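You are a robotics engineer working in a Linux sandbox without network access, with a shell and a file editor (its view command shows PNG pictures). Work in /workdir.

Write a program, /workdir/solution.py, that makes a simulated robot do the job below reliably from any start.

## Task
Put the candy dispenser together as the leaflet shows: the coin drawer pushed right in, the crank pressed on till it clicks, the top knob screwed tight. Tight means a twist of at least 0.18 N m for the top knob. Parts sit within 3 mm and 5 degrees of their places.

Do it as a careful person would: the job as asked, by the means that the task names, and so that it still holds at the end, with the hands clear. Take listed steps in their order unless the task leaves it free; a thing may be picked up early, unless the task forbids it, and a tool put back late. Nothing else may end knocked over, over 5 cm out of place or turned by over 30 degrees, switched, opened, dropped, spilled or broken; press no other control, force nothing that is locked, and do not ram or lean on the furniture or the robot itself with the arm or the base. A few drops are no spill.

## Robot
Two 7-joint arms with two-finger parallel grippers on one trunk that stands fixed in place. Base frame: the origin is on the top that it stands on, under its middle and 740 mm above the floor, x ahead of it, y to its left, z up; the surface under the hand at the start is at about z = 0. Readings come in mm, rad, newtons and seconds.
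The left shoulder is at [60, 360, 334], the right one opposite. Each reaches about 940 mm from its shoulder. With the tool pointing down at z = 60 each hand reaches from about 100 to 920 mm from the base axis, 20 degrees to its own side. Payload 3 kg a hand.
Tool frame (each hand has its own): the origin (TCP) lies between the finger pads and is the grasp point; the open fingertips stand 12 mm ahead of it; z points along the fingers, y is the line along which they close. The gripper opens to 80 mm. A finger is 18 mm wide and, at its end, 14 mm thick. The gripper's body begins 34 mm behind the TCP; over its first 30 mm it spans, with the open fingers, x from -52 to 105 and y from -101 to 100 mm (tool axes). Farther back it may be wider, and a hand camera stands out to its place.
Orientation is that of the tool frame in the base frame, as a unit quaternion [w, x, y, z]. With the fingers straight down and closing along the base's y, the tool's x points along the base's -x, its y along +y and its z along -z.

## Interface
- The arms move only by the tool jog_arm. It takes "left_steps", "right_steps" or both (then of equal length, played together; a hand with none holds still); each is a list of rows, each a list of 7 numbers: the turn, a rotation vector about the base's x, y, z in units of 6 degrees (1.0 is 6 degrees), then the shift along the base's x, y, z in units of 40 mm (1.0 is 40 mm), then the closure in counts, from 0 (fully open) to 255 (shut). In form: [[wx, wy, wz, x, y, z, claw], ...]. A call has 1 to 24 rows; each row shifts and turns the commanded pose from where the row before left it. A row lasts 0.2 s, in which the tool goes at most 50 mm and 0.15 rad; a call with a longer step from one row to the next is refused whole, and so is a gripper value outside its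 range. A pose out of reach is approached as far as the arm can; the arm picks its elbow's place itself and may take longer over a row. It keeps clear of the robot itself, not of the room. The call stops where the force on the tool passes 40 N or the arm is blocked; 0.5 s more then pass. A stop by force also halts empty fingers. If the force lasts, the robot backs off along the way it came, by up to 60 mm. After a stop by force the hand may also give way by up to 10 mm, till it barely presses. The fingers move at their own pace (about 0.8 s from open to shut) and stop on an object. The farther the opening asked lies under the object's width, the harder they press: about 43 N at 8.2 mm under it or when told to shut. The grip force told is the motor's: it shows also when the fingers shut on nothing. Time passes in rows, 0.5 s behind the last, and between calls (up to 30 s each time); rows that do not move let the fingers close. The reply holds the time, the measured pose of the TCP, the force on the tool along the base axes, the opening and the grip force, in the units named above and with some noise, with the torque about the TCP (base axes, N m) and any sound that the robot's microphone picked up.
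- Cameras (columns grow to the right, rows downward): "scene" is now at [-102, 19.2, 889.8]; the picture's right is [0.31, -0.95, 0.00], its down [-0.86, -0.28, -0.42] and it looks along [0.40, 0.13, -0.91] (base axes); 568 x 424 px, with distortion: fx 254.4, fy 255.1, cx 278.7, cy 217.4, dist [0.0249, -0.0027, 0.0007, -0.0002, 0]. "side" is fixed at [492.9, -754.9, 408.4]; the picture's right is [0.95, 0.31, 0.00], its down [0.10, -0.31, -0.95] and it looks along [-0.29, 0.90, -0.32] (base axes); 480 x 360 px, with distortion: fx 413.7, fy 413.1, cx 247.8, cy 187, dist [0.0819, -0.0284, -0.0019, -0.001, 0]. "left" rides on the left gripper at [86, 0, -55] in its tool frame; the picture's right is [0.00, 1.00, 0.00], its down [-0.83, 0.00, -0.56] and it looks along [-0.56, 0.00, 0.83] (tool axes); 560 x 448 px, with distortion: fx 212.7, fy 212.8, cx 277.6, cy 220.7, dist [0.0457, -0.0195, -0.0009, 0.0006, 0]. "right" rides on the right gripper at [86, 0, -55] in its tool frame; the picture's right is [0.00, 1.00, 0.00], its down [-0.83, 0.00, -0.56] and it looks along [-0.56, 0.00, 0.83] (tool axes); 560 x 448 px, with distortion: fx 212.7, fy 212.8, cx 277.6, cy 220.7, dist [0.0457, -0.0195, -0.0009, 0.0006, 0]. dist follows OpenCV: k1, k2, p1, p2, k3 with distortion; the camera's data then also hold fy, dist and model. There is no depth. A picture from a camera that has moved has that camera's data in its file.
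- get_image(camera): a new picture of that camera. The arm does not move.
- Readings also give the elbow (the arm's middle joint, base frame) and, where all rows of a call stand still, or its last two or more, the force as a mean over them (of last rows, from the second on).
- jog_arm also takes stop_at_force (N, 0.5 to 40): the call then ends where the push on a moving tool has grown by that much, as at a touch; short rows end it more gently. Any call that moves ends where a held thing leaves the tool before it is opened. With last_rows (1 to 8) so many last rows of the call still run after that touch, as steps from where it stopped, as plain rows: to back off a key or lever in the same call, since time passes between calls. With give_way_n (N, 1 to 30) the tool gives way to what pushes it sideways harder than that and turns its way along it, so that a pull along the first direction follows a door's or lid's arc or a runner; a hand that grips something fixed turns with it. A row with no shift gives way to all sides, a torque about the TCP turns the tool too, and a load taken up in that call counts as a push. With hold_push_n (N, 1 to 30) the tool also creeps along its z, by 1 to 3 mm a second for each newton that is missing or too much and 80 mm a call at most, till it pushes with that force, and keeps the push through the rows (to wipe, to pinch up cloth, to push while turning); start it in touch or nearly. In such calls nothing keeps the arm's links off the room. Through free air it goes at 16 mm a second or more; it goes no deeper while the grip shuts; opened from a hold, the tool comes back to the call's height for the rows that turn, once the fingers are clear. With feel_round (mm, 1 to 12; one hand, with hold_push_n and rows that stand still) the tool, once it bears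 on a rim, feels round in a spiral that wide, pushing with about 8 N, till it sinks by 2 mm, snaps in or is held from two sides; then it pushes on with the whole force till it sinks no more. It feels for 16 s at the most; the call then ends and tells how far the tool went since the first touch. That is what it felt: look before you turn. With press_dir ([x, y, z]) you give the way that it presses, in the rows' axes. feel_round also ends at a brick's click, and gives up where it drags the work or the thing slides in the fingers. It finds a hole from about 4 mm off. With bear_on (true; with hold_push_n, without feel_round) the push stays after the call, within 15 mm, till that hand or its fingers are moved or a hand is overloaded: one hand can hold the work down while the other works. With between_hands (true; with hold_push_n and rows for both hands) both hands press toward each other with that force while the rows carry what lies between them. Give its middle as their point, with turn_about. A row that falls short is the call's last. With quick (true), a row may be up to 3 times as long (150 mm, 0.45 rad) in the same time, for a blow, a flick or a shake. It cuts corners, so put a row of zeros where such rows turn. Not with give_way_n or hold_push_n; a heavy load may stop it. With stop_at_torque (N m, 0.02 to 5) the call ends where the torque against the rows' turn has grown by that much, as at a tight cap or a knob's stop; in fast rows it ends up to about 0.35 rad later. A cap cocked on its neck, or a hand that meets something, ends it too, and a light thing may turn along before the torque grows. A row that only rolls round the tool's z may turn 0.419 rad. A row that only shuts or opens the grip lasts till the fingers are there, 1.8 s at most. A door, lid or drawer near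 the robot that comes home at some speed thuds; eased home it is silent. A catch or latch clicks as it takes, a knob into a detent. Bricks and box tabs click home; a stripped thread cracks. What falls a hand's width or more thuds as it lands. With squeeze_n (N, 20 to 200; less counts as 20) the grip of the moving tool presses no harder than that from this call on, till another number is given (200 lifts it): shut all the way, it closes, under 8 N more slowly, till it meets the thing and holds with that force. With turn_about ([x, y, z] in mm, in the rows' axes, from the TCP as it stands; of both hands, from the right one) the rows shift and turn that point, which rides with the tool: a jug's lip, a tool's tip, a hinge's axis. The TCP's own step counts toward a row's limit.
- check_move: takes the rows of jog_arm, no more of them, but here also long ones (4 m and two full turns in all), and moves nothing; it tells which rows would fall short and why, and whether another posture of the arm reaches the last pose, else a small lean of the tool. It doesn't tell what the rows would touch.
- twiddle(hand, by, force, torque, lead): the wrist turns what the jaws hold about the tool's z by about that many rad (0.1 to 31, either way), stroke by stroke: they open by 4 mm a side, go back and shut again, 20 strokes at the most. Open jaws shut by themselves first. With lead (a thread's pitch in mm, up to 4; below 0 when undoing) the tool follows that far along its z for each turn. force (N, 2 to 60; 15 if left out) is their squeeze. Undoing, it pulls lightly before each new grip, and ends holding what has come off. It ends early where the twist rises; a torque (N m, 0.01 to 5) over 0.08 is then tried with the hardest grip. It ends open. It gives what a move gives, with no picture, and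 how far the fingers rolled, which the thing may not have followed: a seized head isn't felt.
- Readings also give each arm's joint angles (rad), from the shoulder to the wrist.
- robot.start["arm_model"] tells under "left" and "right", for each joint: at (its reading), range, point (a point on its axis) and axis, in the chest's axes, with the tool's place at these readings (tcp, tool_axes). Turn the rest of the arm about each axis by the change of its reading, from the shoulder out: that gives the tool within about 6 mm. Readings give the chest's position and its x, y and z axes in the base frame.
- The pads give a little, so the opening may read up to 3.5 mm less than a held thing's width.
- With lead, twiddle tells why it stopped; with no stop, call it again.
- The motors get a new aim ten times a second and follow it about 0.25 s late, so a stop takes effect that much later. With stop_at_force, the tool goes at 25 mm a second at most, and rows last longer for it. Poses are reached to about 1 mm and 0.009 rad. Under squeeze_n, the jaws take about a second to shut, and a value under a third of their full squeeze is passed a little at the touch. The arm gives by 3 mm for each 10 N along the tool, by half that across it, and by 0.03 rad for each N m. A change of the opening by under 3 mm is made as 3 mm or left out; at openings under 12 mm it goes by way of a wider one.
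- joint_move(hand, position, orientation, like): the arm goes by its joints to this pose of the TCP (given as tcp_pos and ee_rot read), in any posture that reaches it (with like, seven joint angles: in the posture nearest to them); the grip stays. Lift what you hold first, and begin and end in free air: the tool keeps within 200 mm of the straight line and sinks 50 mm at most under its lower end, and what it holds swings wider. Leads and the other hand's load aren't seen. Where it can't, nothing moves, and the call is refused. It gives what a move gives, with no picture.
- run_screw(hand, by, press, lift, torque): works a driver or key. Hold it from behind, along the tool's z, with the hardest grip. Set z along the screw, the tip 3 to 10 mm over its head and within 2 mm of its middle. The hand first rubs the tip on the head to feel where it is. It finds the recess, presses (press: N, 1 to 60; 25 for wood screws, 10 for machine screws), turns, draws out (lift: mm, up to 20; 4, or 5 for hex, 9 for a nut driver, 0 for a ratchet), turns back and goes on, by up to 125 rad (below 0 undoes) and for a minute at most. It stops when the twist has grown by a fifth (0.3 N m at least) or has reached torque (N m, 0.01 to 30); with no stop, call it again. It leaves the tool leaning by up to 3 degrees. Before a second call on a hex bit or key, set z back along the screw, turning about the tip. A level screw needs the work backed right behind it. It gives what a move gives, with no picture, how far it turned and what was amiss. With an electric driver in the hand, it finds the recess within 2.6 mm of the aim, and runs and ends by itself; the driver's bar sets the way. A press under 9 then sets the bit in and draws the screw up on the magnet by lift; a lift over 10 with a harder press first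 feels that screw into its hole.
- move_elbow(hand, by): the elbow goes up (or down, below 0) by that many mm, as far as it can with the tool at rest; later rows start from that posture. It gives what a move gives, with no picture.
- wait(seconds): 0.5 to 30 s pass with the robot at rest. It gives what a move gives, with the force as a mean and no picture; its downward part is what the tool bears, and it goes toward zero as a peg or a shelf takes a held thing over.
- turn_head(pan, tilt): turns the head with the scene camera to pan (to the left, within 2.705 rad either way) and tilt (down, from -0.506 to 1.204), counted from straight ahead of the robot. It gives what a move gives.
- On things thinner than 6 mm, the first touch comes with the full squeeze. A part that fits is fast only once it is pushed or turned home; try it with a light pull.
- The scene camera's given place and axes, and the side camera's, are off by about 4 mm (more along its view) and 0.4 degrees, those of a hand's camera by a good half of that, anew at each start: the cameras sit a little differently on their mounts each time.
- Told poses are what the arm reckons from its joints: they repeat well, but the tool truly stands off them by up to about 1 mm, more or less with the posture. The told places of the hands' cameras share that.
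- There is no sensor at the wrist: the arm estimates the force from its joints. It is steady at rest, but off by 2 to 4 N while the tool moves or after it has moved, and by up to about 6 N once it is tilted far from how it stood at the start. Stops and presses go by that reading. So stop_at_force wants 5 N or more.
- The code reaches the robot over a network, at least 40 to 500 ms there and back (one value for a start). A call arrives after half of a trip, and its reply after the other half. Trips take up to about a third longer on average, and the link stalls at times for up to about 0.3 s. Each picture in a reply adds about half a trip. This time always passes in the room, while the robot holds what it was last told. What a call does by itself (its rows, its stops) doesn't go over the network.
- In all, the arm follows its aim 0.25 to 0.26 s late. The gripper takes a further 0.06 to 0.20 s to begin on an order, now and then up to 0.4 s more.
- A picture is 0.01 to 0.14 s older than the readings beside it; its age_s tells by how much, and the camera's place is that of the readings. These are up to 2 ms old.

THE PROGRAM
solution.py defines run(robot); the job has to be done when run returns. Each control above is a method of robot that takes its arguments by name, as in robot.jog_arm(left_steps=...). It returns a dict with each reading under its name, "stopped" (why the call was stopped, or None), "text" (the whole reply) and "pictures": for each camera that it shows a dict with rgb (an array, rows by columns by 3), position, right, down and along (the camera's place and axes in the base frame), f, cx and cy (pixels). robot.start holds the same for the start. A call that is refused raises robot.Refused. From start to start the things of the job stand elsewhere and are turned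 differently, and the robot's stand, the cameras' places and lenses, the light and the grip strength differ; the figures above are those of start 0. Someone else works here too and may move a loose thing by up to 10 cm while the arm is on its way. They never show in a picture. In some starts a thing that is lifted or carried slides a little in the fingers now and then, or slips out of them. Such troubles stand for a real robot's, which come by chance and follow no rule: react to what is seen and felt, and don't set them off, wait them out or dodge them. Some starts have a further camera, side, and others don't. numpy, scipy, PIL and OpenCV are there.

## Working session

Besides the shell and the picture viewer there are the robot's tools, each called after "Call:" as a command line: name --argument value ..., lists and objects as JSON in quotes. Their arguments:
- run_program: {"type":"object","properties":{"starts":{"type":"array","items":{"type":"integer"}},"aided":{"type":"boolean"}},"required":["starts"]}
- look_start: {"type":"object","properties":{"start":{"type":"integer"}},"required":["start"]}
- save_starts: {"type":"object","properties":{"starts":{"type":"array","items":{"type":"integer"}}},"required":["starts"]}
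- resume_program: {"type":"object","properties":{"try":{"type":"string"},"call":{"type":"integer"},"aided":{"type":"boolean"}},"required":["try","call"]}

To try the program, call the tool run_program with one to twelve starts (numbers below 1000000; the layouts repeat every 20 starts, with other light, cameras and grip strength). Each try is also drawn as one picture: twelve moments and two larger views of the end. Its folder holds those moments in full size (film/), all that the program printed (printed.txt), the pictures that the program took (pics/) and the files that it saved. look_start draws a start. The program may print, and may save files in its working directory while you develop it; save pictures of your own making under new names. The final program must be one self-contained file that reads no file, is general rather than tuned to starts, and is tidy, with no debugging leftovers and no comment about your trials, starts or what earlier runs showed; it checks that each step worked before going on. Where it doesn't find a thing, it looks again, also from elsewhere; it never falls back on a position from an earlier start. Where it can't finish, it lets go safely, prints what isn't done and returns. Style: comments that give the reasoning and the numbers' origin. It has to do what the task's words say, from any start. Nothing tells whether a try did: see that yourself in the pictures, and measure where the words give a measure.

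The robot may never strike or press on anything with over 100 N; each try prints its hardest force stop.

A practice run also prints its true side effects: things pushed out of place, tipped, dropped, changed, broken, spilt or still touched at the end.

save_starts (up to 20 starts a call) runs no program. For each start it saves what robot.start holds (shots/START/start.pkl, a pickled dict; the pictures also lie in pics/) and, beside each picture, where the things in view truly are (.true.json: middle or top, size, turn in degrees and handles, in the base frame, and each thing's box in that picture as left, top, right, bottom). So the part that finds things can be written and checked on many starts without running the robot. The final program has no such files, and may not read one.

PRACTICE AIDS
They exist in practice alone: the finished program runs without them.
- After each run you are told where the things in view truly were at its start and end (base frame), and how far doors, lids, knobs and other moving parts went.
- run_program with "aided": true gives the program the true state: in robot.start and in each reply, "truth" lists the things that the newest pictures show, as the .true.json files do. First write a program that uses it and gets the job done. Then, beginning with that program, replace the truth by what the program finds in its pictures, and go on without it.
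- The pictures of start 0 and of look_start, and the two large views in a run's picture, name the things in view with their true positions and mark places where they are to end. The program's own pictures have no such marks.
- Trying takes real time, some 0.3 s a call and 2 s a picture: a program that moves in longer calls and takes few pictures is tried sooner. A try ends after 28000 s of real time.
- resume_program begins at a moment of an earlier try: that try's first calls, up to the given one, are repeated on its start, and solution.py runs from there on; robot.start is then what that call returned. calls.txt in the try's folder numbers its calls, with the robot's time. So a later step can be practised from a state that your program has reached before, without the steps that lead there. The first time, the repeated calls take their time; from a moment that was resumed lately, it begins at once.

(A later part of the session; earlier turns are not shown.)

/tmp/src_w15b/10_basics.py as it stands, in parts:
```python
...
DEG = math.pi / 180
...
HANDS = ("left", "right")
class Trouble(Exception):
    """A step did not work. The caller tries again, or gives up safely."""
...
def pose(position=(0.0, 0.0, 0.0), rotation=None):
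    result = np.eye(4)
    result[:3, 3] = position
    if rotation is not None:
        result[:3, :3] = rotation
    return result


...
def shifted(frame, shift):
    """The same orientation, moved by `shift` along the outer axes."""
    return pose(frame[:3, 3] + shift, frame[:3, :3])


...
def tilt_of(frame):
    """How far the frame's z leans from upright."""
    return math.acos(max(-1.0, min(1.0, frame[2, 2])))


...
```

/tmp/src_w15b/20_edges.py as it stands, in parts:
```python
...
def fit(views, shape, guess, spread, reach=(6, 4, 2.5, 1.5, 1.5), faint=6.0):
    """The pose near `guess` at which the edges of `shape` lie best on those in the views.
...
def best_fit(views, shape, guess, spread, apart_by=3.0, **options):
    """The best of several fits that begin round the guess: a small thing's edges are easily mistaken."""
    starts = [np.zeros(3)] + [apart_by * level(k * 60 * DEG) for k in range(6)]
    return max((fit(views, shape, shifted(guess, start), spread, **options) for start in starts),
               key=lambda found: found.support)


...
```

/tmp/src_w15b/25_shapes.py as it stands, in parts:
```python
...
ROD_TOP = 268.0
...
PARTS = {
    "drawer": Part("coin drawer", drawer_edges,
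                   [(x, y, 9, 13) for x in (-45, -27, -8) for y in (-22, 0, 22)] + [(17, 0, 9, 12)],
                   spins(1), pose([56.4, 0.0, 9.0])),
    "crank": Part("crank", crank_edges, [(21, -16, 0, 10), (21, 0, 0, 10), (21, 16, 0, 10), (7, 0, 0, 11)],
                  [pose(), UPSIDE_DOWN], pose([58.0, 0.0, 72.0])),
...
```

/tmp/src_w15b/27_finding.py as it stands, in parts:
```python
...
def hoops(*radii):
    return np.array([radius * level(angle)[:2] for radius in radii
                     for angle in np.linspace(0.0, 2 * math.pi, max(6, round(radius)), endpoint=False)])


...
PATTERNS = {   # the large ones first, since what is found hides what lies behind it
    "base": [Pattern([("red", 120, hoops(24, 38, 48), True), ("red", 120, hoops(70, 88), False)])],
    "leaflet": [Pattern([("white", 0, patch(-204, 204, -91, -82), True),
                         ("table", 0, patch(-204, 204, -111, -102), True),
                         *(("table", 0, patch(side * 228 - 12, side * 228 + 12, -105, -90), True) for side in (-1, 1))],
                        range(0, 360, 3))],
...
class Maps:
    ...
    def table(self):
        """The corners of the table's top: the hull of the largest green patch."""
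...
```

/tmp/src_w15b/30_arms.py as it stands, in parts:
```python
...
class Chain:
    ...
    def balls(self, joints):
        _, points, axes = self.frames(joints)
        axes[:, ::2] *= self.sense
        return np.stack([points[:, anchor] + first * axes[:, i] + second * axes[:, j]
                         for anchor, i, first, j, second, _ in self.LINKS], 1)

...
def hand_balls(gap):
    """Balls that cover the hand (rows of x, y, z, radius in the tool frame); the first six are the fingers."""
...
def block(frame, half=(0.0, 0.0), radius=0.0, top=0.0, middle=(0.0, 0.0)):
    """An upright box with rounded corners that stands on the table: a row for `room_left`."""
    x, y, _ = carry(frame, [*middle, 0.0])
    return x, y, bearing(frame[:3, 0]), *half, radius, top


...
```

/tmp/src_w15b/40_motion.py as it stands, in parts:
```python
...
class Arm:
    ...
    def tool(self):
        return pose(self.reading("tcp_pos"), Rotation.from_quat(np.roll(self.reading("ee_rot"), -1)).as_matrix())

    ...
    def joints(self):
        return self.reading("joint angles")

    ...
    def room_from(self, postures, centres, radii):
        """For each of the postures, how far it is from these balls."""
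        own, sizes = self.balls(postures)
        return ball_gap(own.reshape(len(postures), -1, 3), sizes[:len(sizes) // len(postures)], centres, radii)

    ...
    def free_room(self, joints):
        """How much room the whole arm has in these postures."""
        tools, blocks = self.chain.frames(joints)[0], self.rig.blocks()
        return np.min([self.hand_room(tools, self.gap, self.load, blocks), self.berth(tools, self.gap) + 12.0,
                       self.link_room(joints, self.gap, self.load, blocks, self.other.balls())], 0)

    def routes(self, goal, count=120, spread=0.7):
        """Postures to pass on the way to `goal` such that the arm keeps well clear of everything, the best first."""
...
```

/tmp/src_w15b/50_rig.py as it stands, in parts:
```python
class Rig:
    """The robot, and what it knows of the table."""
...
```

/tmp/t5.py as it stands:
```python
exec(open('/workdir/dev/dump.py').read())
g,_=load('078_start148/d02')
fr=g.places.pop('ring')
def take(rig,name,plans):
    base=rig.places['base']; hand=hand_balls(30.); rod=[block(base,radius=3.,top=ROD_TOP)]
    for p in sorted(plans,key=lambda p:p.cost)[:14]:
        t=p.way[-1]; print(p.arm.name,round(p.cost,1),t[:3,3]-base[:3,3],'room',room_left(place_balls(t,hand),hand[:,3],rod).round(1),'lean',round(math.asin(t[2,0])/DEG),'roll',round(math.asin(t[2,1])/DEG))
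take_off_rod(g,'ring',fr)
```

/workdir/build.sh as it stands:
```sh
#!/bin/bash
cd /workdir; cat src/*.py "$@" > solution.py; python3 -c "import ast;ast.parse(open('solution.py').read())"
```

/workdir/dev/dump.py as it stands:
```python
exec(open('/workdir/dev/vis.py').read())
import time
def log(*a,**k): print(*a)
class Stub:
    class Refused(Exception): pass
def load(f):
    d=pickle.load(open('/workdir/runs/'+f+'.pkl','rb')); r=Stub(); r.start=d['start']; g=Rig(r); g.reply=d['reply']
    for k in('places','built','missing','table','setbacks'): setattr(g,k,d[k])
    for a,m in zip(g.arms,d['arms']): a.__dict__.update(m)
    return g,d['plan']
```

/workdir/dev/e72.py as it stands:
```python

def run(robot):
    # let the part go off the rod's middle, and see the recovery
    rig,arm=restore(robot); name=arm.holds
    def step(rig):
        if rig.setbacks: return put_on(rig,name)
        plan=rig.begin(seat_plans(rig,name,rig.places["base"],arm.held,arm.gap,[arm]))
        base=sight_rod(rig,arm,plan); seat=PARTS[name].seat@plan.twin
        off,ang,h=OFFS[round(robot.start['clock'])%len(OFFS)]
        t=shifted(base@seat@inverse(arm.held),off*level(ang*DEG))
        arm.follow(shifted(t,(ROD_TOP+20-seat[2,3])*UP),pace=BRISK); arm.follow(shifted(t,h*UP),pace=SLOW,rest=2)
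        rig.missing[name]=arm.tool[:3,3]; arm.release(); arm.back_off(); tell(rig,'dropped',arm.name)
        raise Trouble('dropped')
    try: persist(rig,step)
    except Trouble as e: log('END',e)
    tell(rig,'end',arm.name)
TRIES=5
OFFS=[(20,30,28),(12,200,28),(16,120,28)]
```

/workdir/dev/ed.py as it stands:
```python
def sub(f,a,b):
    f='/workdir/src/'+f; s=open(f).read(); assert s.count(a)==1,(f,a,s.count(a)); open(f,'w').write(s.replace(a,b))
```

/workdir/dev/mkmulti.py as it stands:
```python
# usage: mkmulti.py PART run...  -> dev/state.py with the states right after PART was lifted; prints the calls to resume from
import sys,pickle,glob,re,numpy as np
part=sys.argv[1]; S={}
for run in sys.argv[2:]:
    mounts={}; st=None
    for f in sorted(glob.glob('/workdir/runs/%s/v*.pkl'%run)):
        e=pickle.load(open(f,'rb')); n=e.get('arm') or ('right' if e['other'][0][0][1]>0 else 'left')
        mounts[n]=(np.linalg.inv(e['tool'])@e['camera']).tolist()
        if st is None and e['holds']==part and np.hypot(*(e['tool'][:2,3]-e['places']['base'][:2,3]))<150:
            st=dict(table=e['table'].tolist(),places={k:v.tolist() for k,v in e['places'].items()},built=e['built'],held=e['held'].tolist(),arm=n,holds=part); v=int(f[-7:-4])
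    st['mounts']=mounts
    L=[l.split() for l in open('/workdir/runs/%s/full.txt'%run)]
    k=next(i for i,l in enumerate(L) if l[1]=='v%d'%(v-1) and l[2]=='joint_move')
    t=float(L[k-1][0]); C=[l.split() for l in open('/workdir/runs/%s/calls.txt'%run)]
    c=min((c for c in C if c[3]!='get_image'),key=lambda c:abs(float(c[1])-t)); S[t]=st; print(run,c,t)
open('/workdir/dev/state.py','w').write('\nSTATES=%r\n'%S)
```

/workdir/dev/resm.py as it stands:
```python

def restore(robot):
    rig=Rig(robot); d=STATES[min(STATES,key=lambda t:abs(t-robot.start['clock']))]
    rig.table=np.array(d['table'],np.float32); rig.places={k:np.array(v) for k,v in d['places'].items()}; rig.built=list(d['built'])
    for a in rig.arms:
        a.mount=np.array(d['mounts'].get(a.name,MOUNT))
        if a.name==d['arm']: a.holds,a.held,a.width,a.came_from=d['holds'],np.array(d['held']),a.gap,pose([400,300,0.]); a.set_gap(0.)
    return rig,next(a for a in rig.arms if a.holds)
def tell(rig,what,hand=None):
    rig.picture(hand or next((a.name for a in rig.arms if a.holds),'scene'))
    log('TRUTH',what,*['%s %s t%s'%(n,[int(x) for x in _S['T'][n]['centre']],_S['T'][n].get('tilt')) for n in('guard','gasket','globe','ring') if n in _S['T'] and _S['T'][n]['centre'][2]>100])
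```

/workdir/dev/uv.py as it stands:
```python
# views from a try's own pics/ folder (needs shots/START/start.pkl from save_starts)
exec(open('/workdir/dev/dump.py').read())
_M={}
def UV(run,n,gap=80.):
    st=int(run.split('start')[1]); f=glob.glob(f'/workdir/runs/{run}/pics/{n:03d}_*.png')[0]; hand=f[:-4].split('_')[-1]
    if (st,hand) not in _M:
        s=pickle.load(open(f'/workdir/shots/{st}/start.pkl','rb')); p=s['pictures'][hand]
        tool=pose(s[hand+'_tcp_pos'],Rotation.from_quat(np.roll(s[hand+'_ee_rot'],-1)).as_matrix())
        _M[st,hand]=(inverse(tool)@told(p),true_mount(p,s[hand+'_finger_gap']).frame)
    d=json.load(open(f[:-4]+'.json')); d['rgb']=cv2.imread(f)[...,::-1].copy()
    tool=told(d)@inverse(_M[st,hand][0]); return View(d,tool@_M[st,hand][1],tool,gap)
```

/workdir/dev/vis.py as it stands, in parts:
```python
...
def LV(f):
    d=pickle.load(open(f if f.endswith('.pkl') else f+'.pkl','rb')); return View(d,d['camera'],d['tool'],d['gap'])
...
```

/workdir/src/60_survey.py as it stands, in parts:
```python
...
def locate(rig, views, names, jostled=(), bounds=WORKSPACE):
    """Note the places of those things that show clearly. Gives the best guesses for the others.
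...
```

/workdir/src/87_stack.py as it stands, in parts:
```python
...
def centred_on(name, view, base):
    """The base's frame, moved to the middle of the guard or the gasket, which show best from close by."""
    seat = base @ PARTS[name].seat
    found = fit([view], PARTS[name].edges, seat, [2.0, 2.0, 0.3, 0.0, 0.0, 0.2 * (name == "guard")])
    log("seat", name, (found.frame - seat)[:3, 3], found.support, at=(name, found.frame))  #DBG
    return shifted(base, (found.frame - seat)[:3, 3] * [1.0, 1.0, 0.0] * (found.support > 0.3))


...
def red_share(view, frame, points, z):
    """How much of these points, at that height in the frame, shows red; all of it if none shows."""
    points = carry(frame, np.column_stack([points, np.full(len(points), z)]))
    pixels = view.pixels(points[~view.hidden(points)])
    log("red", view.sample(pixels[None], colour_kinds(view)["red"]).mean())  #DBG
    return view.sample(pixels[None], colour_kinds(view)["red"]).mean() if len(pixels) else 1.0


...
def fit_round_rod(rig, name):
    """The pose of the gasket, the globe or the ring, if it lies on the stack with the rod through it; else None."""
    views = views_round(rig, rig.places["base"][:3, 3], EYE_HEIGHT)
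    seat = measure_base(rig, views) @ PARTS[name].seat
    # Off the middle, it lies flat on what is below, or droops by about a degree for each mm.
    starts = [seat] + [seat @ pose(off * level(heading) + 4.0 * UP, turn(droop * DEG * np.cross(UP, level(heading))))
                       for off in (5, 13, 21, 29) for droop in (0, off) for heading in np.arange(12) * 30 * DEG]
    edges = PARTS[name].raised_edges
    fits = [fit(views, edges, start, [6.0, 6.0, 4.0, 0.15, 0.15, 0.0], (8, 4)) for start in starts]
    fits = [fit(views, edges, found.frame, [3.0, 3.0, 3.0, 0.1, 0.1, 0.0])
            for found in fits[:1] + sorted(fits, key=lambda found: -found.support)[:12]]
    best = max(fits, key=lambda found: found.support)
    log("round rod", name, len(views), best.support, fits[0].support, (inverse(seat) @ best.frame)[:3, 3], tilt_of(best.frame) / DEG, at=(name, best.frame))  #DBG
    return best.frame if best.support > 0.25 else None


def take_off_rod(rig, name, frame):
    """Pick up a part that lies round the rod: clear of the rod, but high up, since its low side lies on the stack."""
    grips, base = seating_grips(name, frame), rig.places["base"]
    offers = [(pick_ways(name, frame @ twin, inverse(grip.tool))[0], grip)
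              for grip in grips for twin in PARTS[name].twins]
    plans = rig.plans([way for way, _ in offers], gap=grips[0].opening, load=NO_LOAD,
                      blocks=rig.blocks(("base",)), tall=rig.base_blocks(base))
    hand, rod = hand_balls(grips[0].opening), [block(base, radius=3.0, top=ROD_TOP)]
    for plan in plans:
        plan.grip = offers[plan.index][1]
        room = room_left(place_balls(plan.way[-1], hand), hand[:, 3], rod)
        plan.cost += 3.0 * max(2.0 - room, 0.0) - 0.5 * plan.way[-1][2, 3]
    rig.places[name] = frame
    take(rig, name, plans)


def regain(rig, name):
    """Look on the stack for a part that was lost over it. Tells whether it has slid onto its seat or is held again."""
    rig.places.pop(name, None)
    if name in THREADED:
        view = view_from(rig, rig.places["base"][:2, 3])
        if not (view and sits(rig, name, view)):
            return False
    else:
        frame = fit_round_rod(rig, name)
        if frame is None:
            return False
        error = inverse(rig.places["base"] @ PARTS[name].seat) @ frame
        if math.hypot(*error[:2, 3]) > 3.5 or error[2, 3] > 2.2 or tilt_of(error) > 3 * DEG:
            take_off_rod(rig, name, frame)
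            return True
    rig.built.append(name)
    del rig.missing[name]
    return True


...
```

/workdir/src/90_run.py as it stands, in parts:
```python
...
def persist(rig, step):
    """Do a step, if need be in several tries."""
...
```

```bash
cd /workdir && cat > /tmp/e6.py <<'E'
exec(open('/workdir/dev/ed.py').read())
sub('87_stack.py','''    hand, rod = hand_balls(grips[0].opening), [block(base, radius=3.0, top=ROD_TOP)]
''','''    hand = np.concatenate([hand_balls(grips[0].opening), hand_balls(grips[0].width)])
''')
sub('87_stack.py','''hand[:, 3], rod)
''','''hand[:, 3], [block(base, radius=3.0, top=ROD_TOP)])
''')
E
python3 /tmp/e6.py; python3 /tmp/t5.py; ./build.sh dev/log.py dev/state.py dev/resm.py dev/e72.py
```

```text
left -126.6 [ 11.88 -18.73 253.35] room 7.1 lean 17 roll -25
left -126.6 [ 11.88 -18.73 253.35] room 7.1 lean 17 roll -25
left -126.5 [ 11.88 -18.73 253.35] room 7.1 lean -17 roll 25
right -126.5 [ 11.88 -18.73 253.35] room 7.1 lean 17 roll -25
left -126.5 [ 11.88 -18.73 253.35] room 7.1 lean 17 roll -25
right -126.5 [ 11.88 -18.73 253.35] room 7.1 lean 17 roll -25
right -126.5 [ 11.88 -18.73 253.35] room 7.1 lean 17 roll -25
right -126.4 [ 11.88 -18.73 253.35] room 7.1 lean -17 roll 25
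right -126.4 [ 11.88 -18.73 253.35] room 7.1 lean -17 roll 25
right -126.4 [ 11.88 -18.73 253.35] room 7.1 lean -17 roll 25
left -125.9 [ 11.88 -18.73 253.35] room 7.1 lean -17 roll 25
left -125.9 [ -5.08  23.77 252.14] room 7.8 lean -19 roll -23
left -125.9 [ -5.08  23.77 252.14] room 7.8 lean -19 roll -23
right -125.9 [ -5.08  23.77 252.14] room 7.8 lean 19 roll 23
```

Call:
resume_program --try "043_start148" --call 359 --aided true

```text
start 148: the program ran to its end; ended at 717 s after 57 calls; force stops 0; side effects: none; picture: runs/079_start148/film.png
truly, at the start (base frame, mm): candy dispenser base middle [288.0, 150.0, 134.0], turned -90.0 degrees; dispensing wheel middle [159.0, 229.0, 11.0], turned -12.0 degrees; guard plate middle [404.0, -152.0, 9.0], turned -30.0 degrees; globe gasket middle [198.0, -17.0, 5.0], turned -136.0 degrees; dispenser globe middle [511.0, 252.0, 53.0], turned -9.0 degrees; top ring middle [255.0, -204.0, 6.0], turned -141.0 degrees; dispenser dome middle [380.0, 444.0, 14.0], turned 0.0 degrees; coin drawer middle [216.0, 386.0, 11.0], turned 10.0 degrees; dispenser crank middle [125.0, -216.0, 9.0], turned 80.0 degrees; top knob middle [343.0, 30.0, 13.0], turned -163.0 degrees; leaflet middle [583.0, -102.0, 133.0], turned -89.0 degrees
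truly, at the end (base frame, mm): candy dispenser base middle [335.0, 152.0, 134.0], turned 0.0 degrees; dispensing wheel middle [335.0, 155.0, 111.0], turned 0.0 degrees; guard plate middle [335.0, 155.0, 131.0], turned 119.0 degrees; globe gasket middle [334.0, 154.0, 127.0], turned -102.0 degrees; dispenser globe middle [335.0, 155.0, 179.0], turned 50.0 degrees; top ring middle [335.0, 154.0, 230.0], turned -81.0 degrees; dispenser dome middle [380.0, 444.0, 14.0], turned 0.0 degrees; coin drawer middle [335.0, 112.0, 20.0], turned 0.0 degrees; dispenser crank middle [334.0, 82.0, 72.0], turned 0.0 degrees; top knob middle [590.0, 540.0, 13.0], turned -117.0 degrees; leaflet middle [583.0, -102.0, 133.0], turned -89.0 degrees
 654/  1 v3 TRUTH dropped guard [335, 155, 131] t0 gasket [334, 154, 127] t0 globe [335, 155, 179] t0 ring [356, 166, 228] t31
 654/  1 v3 SETBACK dropped [d01]
 717/ 13 v13 TRUTH end guard [335, 155, 131] t0 gasket [334, 154, 127] t0 globe [335, 155, 179] t0 ring [335, 154, 230] t0
```

```bash
cd /workdir && python3 dev/mkmulti.py gasket 055_start158 043_start148 && sed -i 's/^OFFS=.*/OFFS=[(18,30,28),(6,200,24)]/' dev/e72.py && ./build.sh dev/log.py dev/state.py dev/resm.py dev/e72.py; cp dev/state.py /tmp/state_gasket.py
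```

```text
055_start158 ['227', '424.7', 's', 'jog_arm'] 424.7
043_start148 ['306', '562.4', 's', 'jog_arm'] 562.4
```

Call:
resume_program --try "055_start158" --call 227 --aided true

```text
start 158: the program ran to its end; ended at 534 s after 64 calls; force stops 0; side effects: none; picture: runs/080_start158/film.png
truly, at the start (base frame, mm): candy dispenser base middle [371.0, 12.0, 134.0], turned 161.0 degrees; dispensing wheel middle [180.0, 212.0, 11.0], turned 23.0 degrees; guard plate middle [358.0, -271.0, 9.0], turned -139.0 degrees; globe gasket middle [190.0, 91.0, 5.0], turned -9.0 degrees; dispenser globe middle [370.0, 320.0, 53.0], turned 154.0 degrees; top ring middle [237.0, -116.0, 6.0], turned -84.0 degrees; dispenser dome middle [342.0, 528.0, 14.0], turned 153.0 degrees; coin drawer middle [190.0, 444.0, 11.0], turned -159.0 degrees; dispenser crank middle [391.0, -425.0, 9.0], turned -104.0 degrees; top knob middle [103.0, -187.0, 13.0], turned -70.0 degrees; leaflet middle [583.0, -245.0, 133.0], turned -89.0 degrees
truly, at the end (base frame, mm): candy dispenser base middle [369.0, 12.0, 134.0], turned 134.0 degrees; dispensing wheel middle [367.0, 11.0, 111.0], turned 13.0 degrees; guard plate middle [367.0, 10.0, 131.0], turned 19.0 degrees; globe gasket middle [366.0, 9.0, 129.0], turned 33.0 degrees; dispenser globe middle [370.0, 320.0, 53.0], turned 154.0 degrees; top ring middle [237.0, -116.0, 6.0], turned -84.0 degrees; dispenser dome middle [342.0, 528.0, 14.0], turned 153.0 degrees; coin drawer middle [398.0, 40.0, 20.0], turned 134.0 degrees; dispenser crank middle [419.0, 60.0, 72.0], turned 134.0 degrees; top knob middle [103.0, -187.0, 13.0], turned -70.0 degrees; leaflet middle [583.0, -245.0, 133.0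], turned -89.0 degrees
 440/  1 v3 TRUTH dropped guard [367, 11, 131] t0 gasket [383, 19, 130] t0
 440/  1 v3 SETBACK dropped [d01]
 533/ 12 v13 TRUTH end guard [367, 10, 131] t0 gasket [366, 9, 129] t2
```

Call:
resume_program --try "043_start148" --call 306 --aided true

```text
start 148: the program ran to its end; ended at 772 s after 138 calls; force stops 0; side effects: none; picture: runs/081_start148/film.png
truly, at the start (base frame, mm): candy dispenser base middle [288.0, 150.0, 134.0], turned -90.0 degrees; dispensing wheel middle [159.0, 229.0, 11.0], turned -12.0 degrees; guard plate middle [404.0, -152.0, 9.0], turned -30.0 degrees; globe gasket middle [198.0, -17.0, 5.0], turned -136.0 degrees; dispenser globe middle [511.0, 252.0, 53.0], turned -9.0 degrees; top ring middle [255.0, -204.0, 6.0], turned -141.0 degrees; dispenser dome middle [380.0, 444.0, 14.0], turned 0.0 degrees; coin drawer middle [216.0, 386.0, 11.0], turned 10.0 degrees; dispenser crank middle [125.0, -216.0, 9.0], turned 80.0 degrees; top knob middle [343.0, 30.0, 13.0], turned -163.0 degrees; leaflet middle [583.0, -102.0, 133.0], turned -89.0 degrees
truly, at the end (base frame, mm): candy dispenser base middle [335.0, 152.0, 134.0], turned 0.0 degrees; dispensing wheel middle [335.0, 154.0, 111.0], turned 0.0 degrees; guard plate middle [334.0, 155.0, 131.0], turned 119.0 degrees; globe gasket middle [335.0, 155.0, 127.0], turned 149.0 degrees; dispenser globe middle [511.0, 252.0, 53.0], turned -9.0 degrees; top ring middle [255.0, -204.0, 6.0], turned -141.0 degrees; dispenser dome middle [380.0, 444.0, 14.0], turned 0.0 degrees; coin drawer middle [335.0, 112.0, 20.0], turned 0.0 degrees; dispenser crank middle [334.0, 82.0, 72.0], turned 0.0 degrees; top knob middle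 [590.0, 540.0, 13.0], turned -117.0 degrees; leaflet middle [583.0, -102.0, 133.0], turned -89.0 degrees
 579/  1 v3 TRUTH dropped guard [335, 155, 131] t0 gasket [356, 159, 130] t0
 579/  1 v3 SETBACK dropped [d01]
 642/ 10 v12 SETBACK it does not sit on its seat [d02]
 772/ 24 v26 TRUTH end guard [334, 155, 131] t0 gasket [335, 155, 127] t0
```

```bash
cd /workdir && for r in runs/08[01]*; do cut -c1-200 $r/log.txt | grep -v "in hand" | tail -22; echo; done; python3 dev/mkmulti.py globe 055_start158 047_start157 && sed -i 's/^OFFS=.*/OFFS=[(10,30,22),(3.5,200,12),(4,100,12)]/' dev/e72.py && ./build.sh dev/log.py dev/state.py dev/resm.py dev/e72.py
```

```text
 430/  1 v2 base 0.56 688 | true-est [-0.1 -0.6  0.6] yaw -0
 430/  1 v2 rod [ 0.4 -0.3  0. ] 0.80 88
 440/  1 v3 TRUTH dropped guard [367, 11, 131] t0 gasket [383, 19, 130] t0
 440/  1 v3 SETBACK dropped [d01]
 478/  6 v7 base 0.33 1864 | true-est [-0.9 -0.4 -0. ] yaw -0
 478/  9 v7 round rod gasket 4 0.53 0.47 [16.6 -4.6  6.7] 1.38 | true-est [ 0.   0.4 -3.4]
 492/ 10 v7 take gasket right lean 48 cost -72.70
 494/ 10 v8 find gasket 0.08 | true-est [ 43.2   7.4 125.3]
 515/ 11 v10 base 0.49 777 | true-est [ 0.2 -0.4  0.2] yaw 0
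 515/ 11 v10 rod [ 0.7 -0.2 -0. ] 0.86 88
 521/ 12 v11 seat guard [-0.6 -0.8 -0.1] 0.75 | true-est [0.3 0.6 0.1] yaw 0
 528/ 12 v11 down 1.71 | true-est [-0.1  0.7  0.5]
 531/ 12 v12 seat guard [ 0.1 -0.6 -0.1] 0.82 | true-est [0.3 0.3 0.1] yaw 0
 531/ 12 v12 red 0.00
 531/ 12 v12 seat gasket [-0.5 -1.6 -0. ] 0.43 | true-est [-0.2  0.9  2.3]
 533/ 12 v13 TRUTH end guard [367, 10, 131] t0 gasket [366, 9, 129] t2

 632/ 10 v12 seat guard [-0.3  1.5 -0.1] 0.80 | true-est [-0.1  0.7  0.1] yaw 0
 632/ 10 v12 red 0.00
 632/ 10 v12 seat gasket [-1.5 -3.3  0. ] 0.33 | true-est [2.5 2.  0.3]
 642/ 10 v12 SETBACK it does not sit on its seat [d02]
 657/ 11 v12 laid gasket 0 lean 51 short 3.53 | true-est [-2.  -1.   1.3]
 673/ 12 v13 find gasket 0.43 | true-est [0.  2.  0.3]
 673/ 12 v13 find ring 0.92 | true-est [3.  3.  0.5]
 682/ 14 v15 find gasket 0.55 | true-est [0.  2.  0.3]
 682/ 14 v15 find ring 0.91 | true-est [3.  0.  0.5]
 721/ 19 v19 fallen gasket 4 0.55 [(0.61, 5), (0.61, 0), (0.59, 0), (0.58, 5), (0.57, 10), (0.56, 10)]
 721/ 19 v19 lies gasket 0 0 | true-est [0.7 0.4 0.3]
 736/ 22 v19 take gasket left lean 47 cost 0.52
 737/ 22 v20 find gasket 0.83 | true-est [ 1.7 -1.6  0.3]
 740/ 23 v21 lying gasket 0.99 157 | true-est [ 0.1 -1.2  0.3]
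 756/ 23 v23 base 0.49 733 | true-est [2.5 0.5 0.2] yaw 0
 756/ 23 v23 rod [ 1.7  0.5 -0. ] 0.85 88
 761/ 23 v24 seat guard [-0.5  0.4  0.1] 0.77 | true-est [ 0.2 -0.4 -0.1] yaw 1
 767/ 24 v24 down 0.00 | true-est [ 1.1 -0.2 -0.2]
 770/ 24 v25 seat guard [ 0.3  0.5 -0.1] 0.93 | true-est [1.1 0.  0.1] yaw 1
 770/ 24 v25 red 0.00
 770/ 24 v25 seat gasket [0.7 0.4 0. ] 0.55 | true-est [ 1.4 -0.4  0.3]
 772/ 24 v26 TRUTH end guard [334, 155, 131] t0 gasket [335, 155, 127] t0

055_start158 ['261', '478.2', 's', 'jog_arm'] 478.2
047_start157 ['313', '626.3', 's', 'jog_arm'] 626.3
```

Call:
resume_program --try "055_start158" --call 261 --aided true

```text
start 158: the program ran to its end; ended at 588 s after 66 calls; force stops 0; side effects: none; picture: runs/082_start158/film.png
truly, at the start (base frame, mm): candy dispenser base middle [371.0, 12.0, 134.0], turned 161.0 degrees; dispensing wheel middle [180.0, 212.0, 11.0], turned 23.0 degrees; guard plate middle [358.0, -271.0, 9.0], turned -139.0 degrees; globe gasket middle [190.0, 91.0, 5.0], turned -9.0 degrees; dispenser globe middle [370.0, 320.0, 53.0], turned 154.0 degrees; top ring middle [237.0, -116.0, 6.0], turned -84.0 degrees; dispenser dome middle [342.0, 528.0, 14.0], turned 153.0 degrees; coin drawer middle [190.0, 444.0, 11.0], turned -159.0 degrees; dispenser crank middle [391.0, -425.0, 9.0], turned -104.0 degrees; top knob middle [103.0, -187.0, 13.0], turned -70.0 degrees; leaflet middle [583.0, -245.0, 133.0], turned -89.0 degrees
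truly, at the end (base frame, mm): candy dispenser base middle [369.0, 12.0, 134.0], turned 134.0 degrees; dispensing wheel middle [367.0, 11.0, 111.0], turned 13.0 degrees; guard plate middle [367.0, 11.0, 131.0], turned 18.0 degrees; globe gasket middle [367.0, 10.0, 127.0], turned -13.0 degrees; dispenser globe middle [367.0, 10.0, 179.0], turned 94.0 degrees; top ring middle [237.0, -116.0, 6.0], turned -84.0 degrees; dispenser dome middle [342.0, 528.0, 14.0], turned 153.0 degrees; coin drawer middle [398.0, 40.0, 20.0], turned 134.0 degrees; dispenser crank middle [419.0, 60.0, 72.0], turned 134.0 degrees; top knob middle [103.0, -187.0, 13.0], turned -70.0 degrees; leaflet middle [583.0, -245.0, 133.0], turned -89.0 degrees
 496/  1 v3 TRUTH dropped guard [367, 11, 131] t0 gasket [367, 11, 127] t0 globe [367, 11, 182] t5
 496/  1 v3 SETBACK dropped [d01]
 588/  9 v13 TRUTH end guard [367, 11, 131] t0 gasket [367, 10, 127] t0 globe [367, 10, 179] t0
```

```bash
cd /workdir && cat > /tmp/tg3.py <<'E'
exec(open('/workdir/dev/dump.py').read())
res={0:[],1:[]}
for run in sorted(glob.glob('/workdir/runs/0[4-8]*')):
    seen=set()
    for f in sorted(glob.glob(run+'/v*.pkl')):
        d=pickle.load(open(f,'rb')); T=d.get('T',{})
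        if not('gasket' in T and 'guard' in T and 'base' in d['places'] and 120<T['gasket']['centre'][2]<140): continue
        z=d['tool'][2,3]; near=np.hypot(*(d['tool'][:2,3]-d['places']['base'][:2,3]))<70
        kind=0 if d.get('holds') is None and 'gasket' not in d['built'] and z<230 and near else 1 if d.get('holds')=='globe' and z<275 and near else None
        if kind is None: continue
        v=LV(f); base=d['places']['base']
        gs=base@PARTS['guard'].seat; g=fit([v],PARTS['guard'].edges,gs,[2,2,.3,0,0,.2])
        seat=shifted(base@PARTS['gasket'].seat,(g.frame-gs)[:3,3]*[1,1,0]); E=PARTS['gasket'].edges
        ks=[fit([v],E,seat,[2,2,.3,0,0,0]),best_fit([v],E,seat,[2,2,.3,0,0,0],apart_by=2.0),fit([v],E,seat,[1,1,.3,0,0,0],reach=(3,2.5,1.5,1.5)),best_fit([v],E,seat,[2,2,.3,0,0,0],apart_by=2.5,reach=(2.5,1.5,1.5))]
        t=np.array(T['gasket']['centre'][:2])-T['guard']['centre'][:2]
        res[kind].append([np.linalg.norm((k.frame-seat)[:2,3]-t) for k in ks]+[np.linalg.norm(t)])
        if max(res[kind][-1])>1.8: print(kind,run[14:],f[-7:-4],t,T['gasket']['centre'][2],'|',*['%s %.2f |'%((k.frame-seat)[:2,3].round(1),k.support) for k in ks])
for k in res: a=np.array(res[k]); print(k,len(a),np.sqrt((a**2).mean(0)),a.max(0))
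E
python3 /tmp/tg3.py
```

```text
0 043_start144 051 [-1.  0.] 127.0 | [1.5 0.4] 0.38 | [-0.4 -0.4] 0.43 | [-0.4 -0.4] 0.42 | [-0.4 -0.5] 0.42 |
0 047_start155 050 [-1.  4.] 130.0 | [-1.4  3.1] 0.38 | [-1.5  3.2] 0.38 | [ 1.5 -0.6] 0.26 | [-1.5  3.2] 0.38 |
1 047_start155 055 [-1.  4.] 130.0 | [-1.1  3.6] 0.57 | [-1.1  3.6] 0.57 | [-0.7  2.9] 0.48 | [-1.1  3.6] 0.56 |
1 047_start155 058 [-2.  5.] 130.0 | [ 1.2 -0.3] 0.29 | [ 1.2 -0.4] 0.29 | [ 0.8 -0.4] 0.27 | [-1.   4.2] 0.35 |
1 047_start155 063 [-2.  5.] 130.0 | [ 1.  -0.6] 0.28 | [ 1.2 -0.4] 0.28 | [ 0.9 -0.4] 0.27 | [-1.1  4.4] 0.33 |
1 047_start156 052 [1. 1.] 127.0 | [-0.3  0.4] 0.35 | [0.2 0.9] 0.38 | [-0.3  0.2] 0.32 | [-1.1  0.1] 0.37 |
0 055_start159 069 [ 0. -2.] 127.0 | [-0.2 -1.2] 0.65 | [-0.3 -1.2] 0.66 | [-0.2 -1.1] 0.65 | [-0.3 -1.2] 0.67 |
1 055_start159 074 [ 0. -2.] 127.0 | [-0.3 -1. ] 0.50 | [-0.2 -0.9] 0.50 | [-0.2 -0.8] 0.48 | [-0.3 -1. ] 0.50 |
0 081_start148 012 [ 1. -2.] 127.0 | [-1.5 -3.3] 0.33 | [-1.5 -3.6] 0.35 | [ 0.1 -1.3] 0.31 | [ 0.3 -1.4] 0.35 |
0 29 [0.97 0.86 1.17 0.7  1.34] [2.87 2.95 5.18 1.41 4.12]
1 33 [1.76 1.75 1.73 1.02 1.83] [6.32 6.26 6.17 2.26 5.39]
```

```bash
cd /workdir && cat > /tmp/e7.py <<'E'
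exec(open('/workdir/dev/ed.py').read())
sub('87_stack.py','''    found = fit([view], PARTS[name].edges, seat, [2.0, 2.0, 0.3, 0.0, 0.0, 0.2 * (name == "guard")])
''','''    if name == "guard":
        found = fit([view], guard_edges, seat, [2.0, 2.0, 0.3, 0.0, 0.0, 0.2])
    else:   # its groove's edges run close beside its own, so each search is kept narrow
        found = best_fit([view], gasket_edges, seat, [2.0, 2.0, 0.3, 0.0, 0.0, 0.0], 2.5, reach=(2.5, 1.5, 1.5))
''')
sub('87_stack.py','''    best = max(fits, key=lambda found: found.support)
    log("round rod"''','''    best = max(fits, key=lambda found: found.support)
    if name == "gasket" and np.median([red_share(view, best.frame, hoops(44.5), 9.4) for view in views]) > 0.2:
        return None
    log("round rod"''')
E
python3 /tmp/e7.py; cat > /tmp/t6.py <<'E'
exec(open('/workdir/dev/dump.py').read())
def log(*a,**k): print('  ',*[x if not isinstance(x,float) else round(x,2) for x in a])
class R: pass
def test(run,ns,name):
    global views_round
    d=pickle.load(open(f'/workdir/runs/{run}/v{ns[0]:03d}.pkl','rb')); g=R(); g.places=dict(d['places']); g.built=d['built']; g.missing={}
    vs=[LV(f'/workdir/runs/{run}/v{n:03d}') for n in ns]
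    views_round=lambda *a: vs
    print(run,name,d['T'].get(name,{}).get('centre')); print(fit_round_rod(g,name) is not None)
test('080_start158',[4,5,6,7],'gasket'); test('081_start148',[4,5,6,7],'gasket')
test('080_start158',[4,5,6,7],'globe'); test('082_start158',[4,5,6,7],'globe'); test('077_start158',[4,5,6,7],'globe'); test('077_start158',[4,5,6,7],'ring')
E
python3 /tmp/t6.py
```

```text
080_start158 gasket [383.0, 19.0, 130.0]
   base 0.33 1864
   red 0.013947881
   red 0.006684674
   red 0.06695613
   red 0.023386745
   round rod gasket 4 0.53 0.47 [16.56 -4.63  6.68] 1.38
True
081_start148 gasket [356.0, 159.0, 130.0]
   base 0.43 1742
   red 0.0
   red 0.01656961
   red 0.049378004
   red 0.15781322
   round rod gasket 4 0.5 0.47 [-4.83 20.34  2.71] 0.86
True
080_start158 globe [370.0, 320.0, 53.0]
   base 0.33 1864
   round rod globe 4 0.18 0.15 [ -4.96  -0.62 -12.04] 0.59
False
082_start158 globe [367.0, 11.0, 182.0]
   base 0.32 1865
   round rod globe 4 0.36 0.36 [-5.16  2.58  5.31] 6.29
True
077_start158 globe [367.0, 9.0, 179.0]
   base 0.3 1864
   round rod globe 4 0.31 0.3 [-3.75  0.08  0.81] 2.28
True
077_start158 ring [236.0, -116.0, 6.0]
   base 0.3 1864
   round rod ring 4 0.17 0.11 [-4.21 -3.69 -2.79] 16.05
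False
```

```bash
cd /workdir && cat > /tmp/e8.py <<'E'
exec(open('/workdir/dev/ed.py').read())
sub('87_stack.py','''> 3.5 or error[2, 3] > 2.2 or tilt_of(error) > 3 * DEG:''','''> 4.5 or error[2, 3] > 2.2 or tilt_of(error) > 3.5 * DEG:''')
E
python3 /tmp/e8.py; cat > /tmp/mk184.py <<'E'
exec(open('/workdir/dev/uv.py').read())
def log(*a,**k): pass
s=pickle.load(open('/workdir/shots/184/start.pkl','rb')); r=Stub(); r.start=s; g=Rig(r)
run='069_start184'
ns=sorted(int(os.path.basename(f)[:3]) for f in glob.glob(f'runs/{run}/pics/*.png'))
vs=[UV(run,n) for n in [n for n in ns if n>0][:4]]; locate(g,vs,list(PATTERNS))
st=dict(table=g.table.tolist(),places=dict(leaflet=g.places['leaflet'].tolist(),base=pose([155.5,-150.5,0]).tolist()),built=[n for n in PARTS if n!='knob'],mounts={h:_M[184,h][1].tolist() for h in HANDS})
prep="rig.missing['knob']=np.array([20.,150,0.]); persist(rig, lambda rig: None if rig.setbacks else (_ for _ in ()).throw(Trouble('dropped')))"
open('/workdir/dev/state.py','w').write('\nSTATE=%r\nUNTIL=None\nPUSHED=True\ndef PREP(rig):\n    %s\n'%(st,prep))
E
python3 /tmp/mk184.py; ./build.sh dev/log.py dev/state.py dev/res.py; sed -n 440,470p runs/069_start184/calls.txt | tr '\n' ';'
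```

```text
440 917.3 s joint_move;441 918.7 s jog_arm;442 921.6 s joint_move;443 923.5 s joint_move;444 926.5 s joint_move;445 926.8 s check_move;446 928.9 s jog_arm;447 929.2 s get_image;448 938.8 s joint_move;449 941.1 s joint_move;450 943.1 s joint_move;451 943.4 s check_move;452 945.0 s jog_arm;453 947.0 s jog_arm;454 947.4 s get_image;455 949.9 s jog_arm;456 952.0 s joint_move;457 952.3 s check_move;458 960.0 s joint_move;459 963.1 s joint_move;460 966.0 s joint_move;461 967.0 s jog_arm;462 969.0 s jog_arm;463 969.3 s get_image;464 972.1 s jog_arm;465 973.4 s joint_move;466 975.6 s joint_move;467 975.9 s check_move;468 976.9 s jog_arm;469 978.9 s jog_arm;470 979.2 s get_image;
```

Call:
resume_program --try "069_start184" --call 455 --aided true

```text
start 184: the program ran to its end; ended at 1505 s after 169 calls; force stops 0; side effects: none; picture: runs/083_start184/film.png
truly, at the start (base frame, mm): candy dispenser base middle [160.0, -149.0, 134.0], turned 34.0 degrees; dispensing wheel middle [238.0, 32.0, 11.0], turned 132.0 degrees; guard plate middle [354.0, -512.0, 9.0], turned 179.0 degrees; globe gasket middle [210.0, -329.0, 5.0], turned 95.0 degrees; dispenser globe middle [459.0, 7.0, 53.0], turned 1.0 degrees; top ring middle [398.0, -381.0, 6.0], turned 2.0 degrees; dispenser dome middle [497.0, 208.0, 14.0], turned 88.0 degrees; coin drawer middle [177.0, 244.0, 11.0], turned 37.0 degrees; dispenser crank middle [167.0, -604.0, 9.0], turned 148.0 degrees; top knob middle [109.0, -455.0, 13.0], turned -147.0 degrees; leaflet middle [594.0, -420.0, 133.0], turned -90.0 degrees
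truly, at the end (base frame, mm): candy dispenser base middle [158.0, -150.0, 134.0], turned 91.0 degrees; dispensing wheel middle [156.0, -151.0, 111.0], turned 90.0 degrees; guard plate middle [156.0, -150.0, 131.0], turned -30.0 degrees; globe gasket middle [157.0, -151.0, 127.0], turned 70.0 degrees; dispenser globe middle [156.0, -151.0, 178.0], turned -10.0 degrees; top ring middle [156.0, -151.0, 229.0], turned -12.0 degrees; dispenser dome middle [156.0, -150.0, 245.0], turned -112.0 degrees; coin drawer middle [198.0, -149.0, 20.0], turned 91.0 degrees; dispenser crank middle [228.0, -149.0, 72.0], turned -89.0 degrees; top knob middle [156.0, -150.0, 271.0], turned -126.0 degrees
 950/  0 v0 SETBACK dropped [d01]
1024/ 46 v7 SETBACK no arm can get there [d08]
1505/112 v23 END
```

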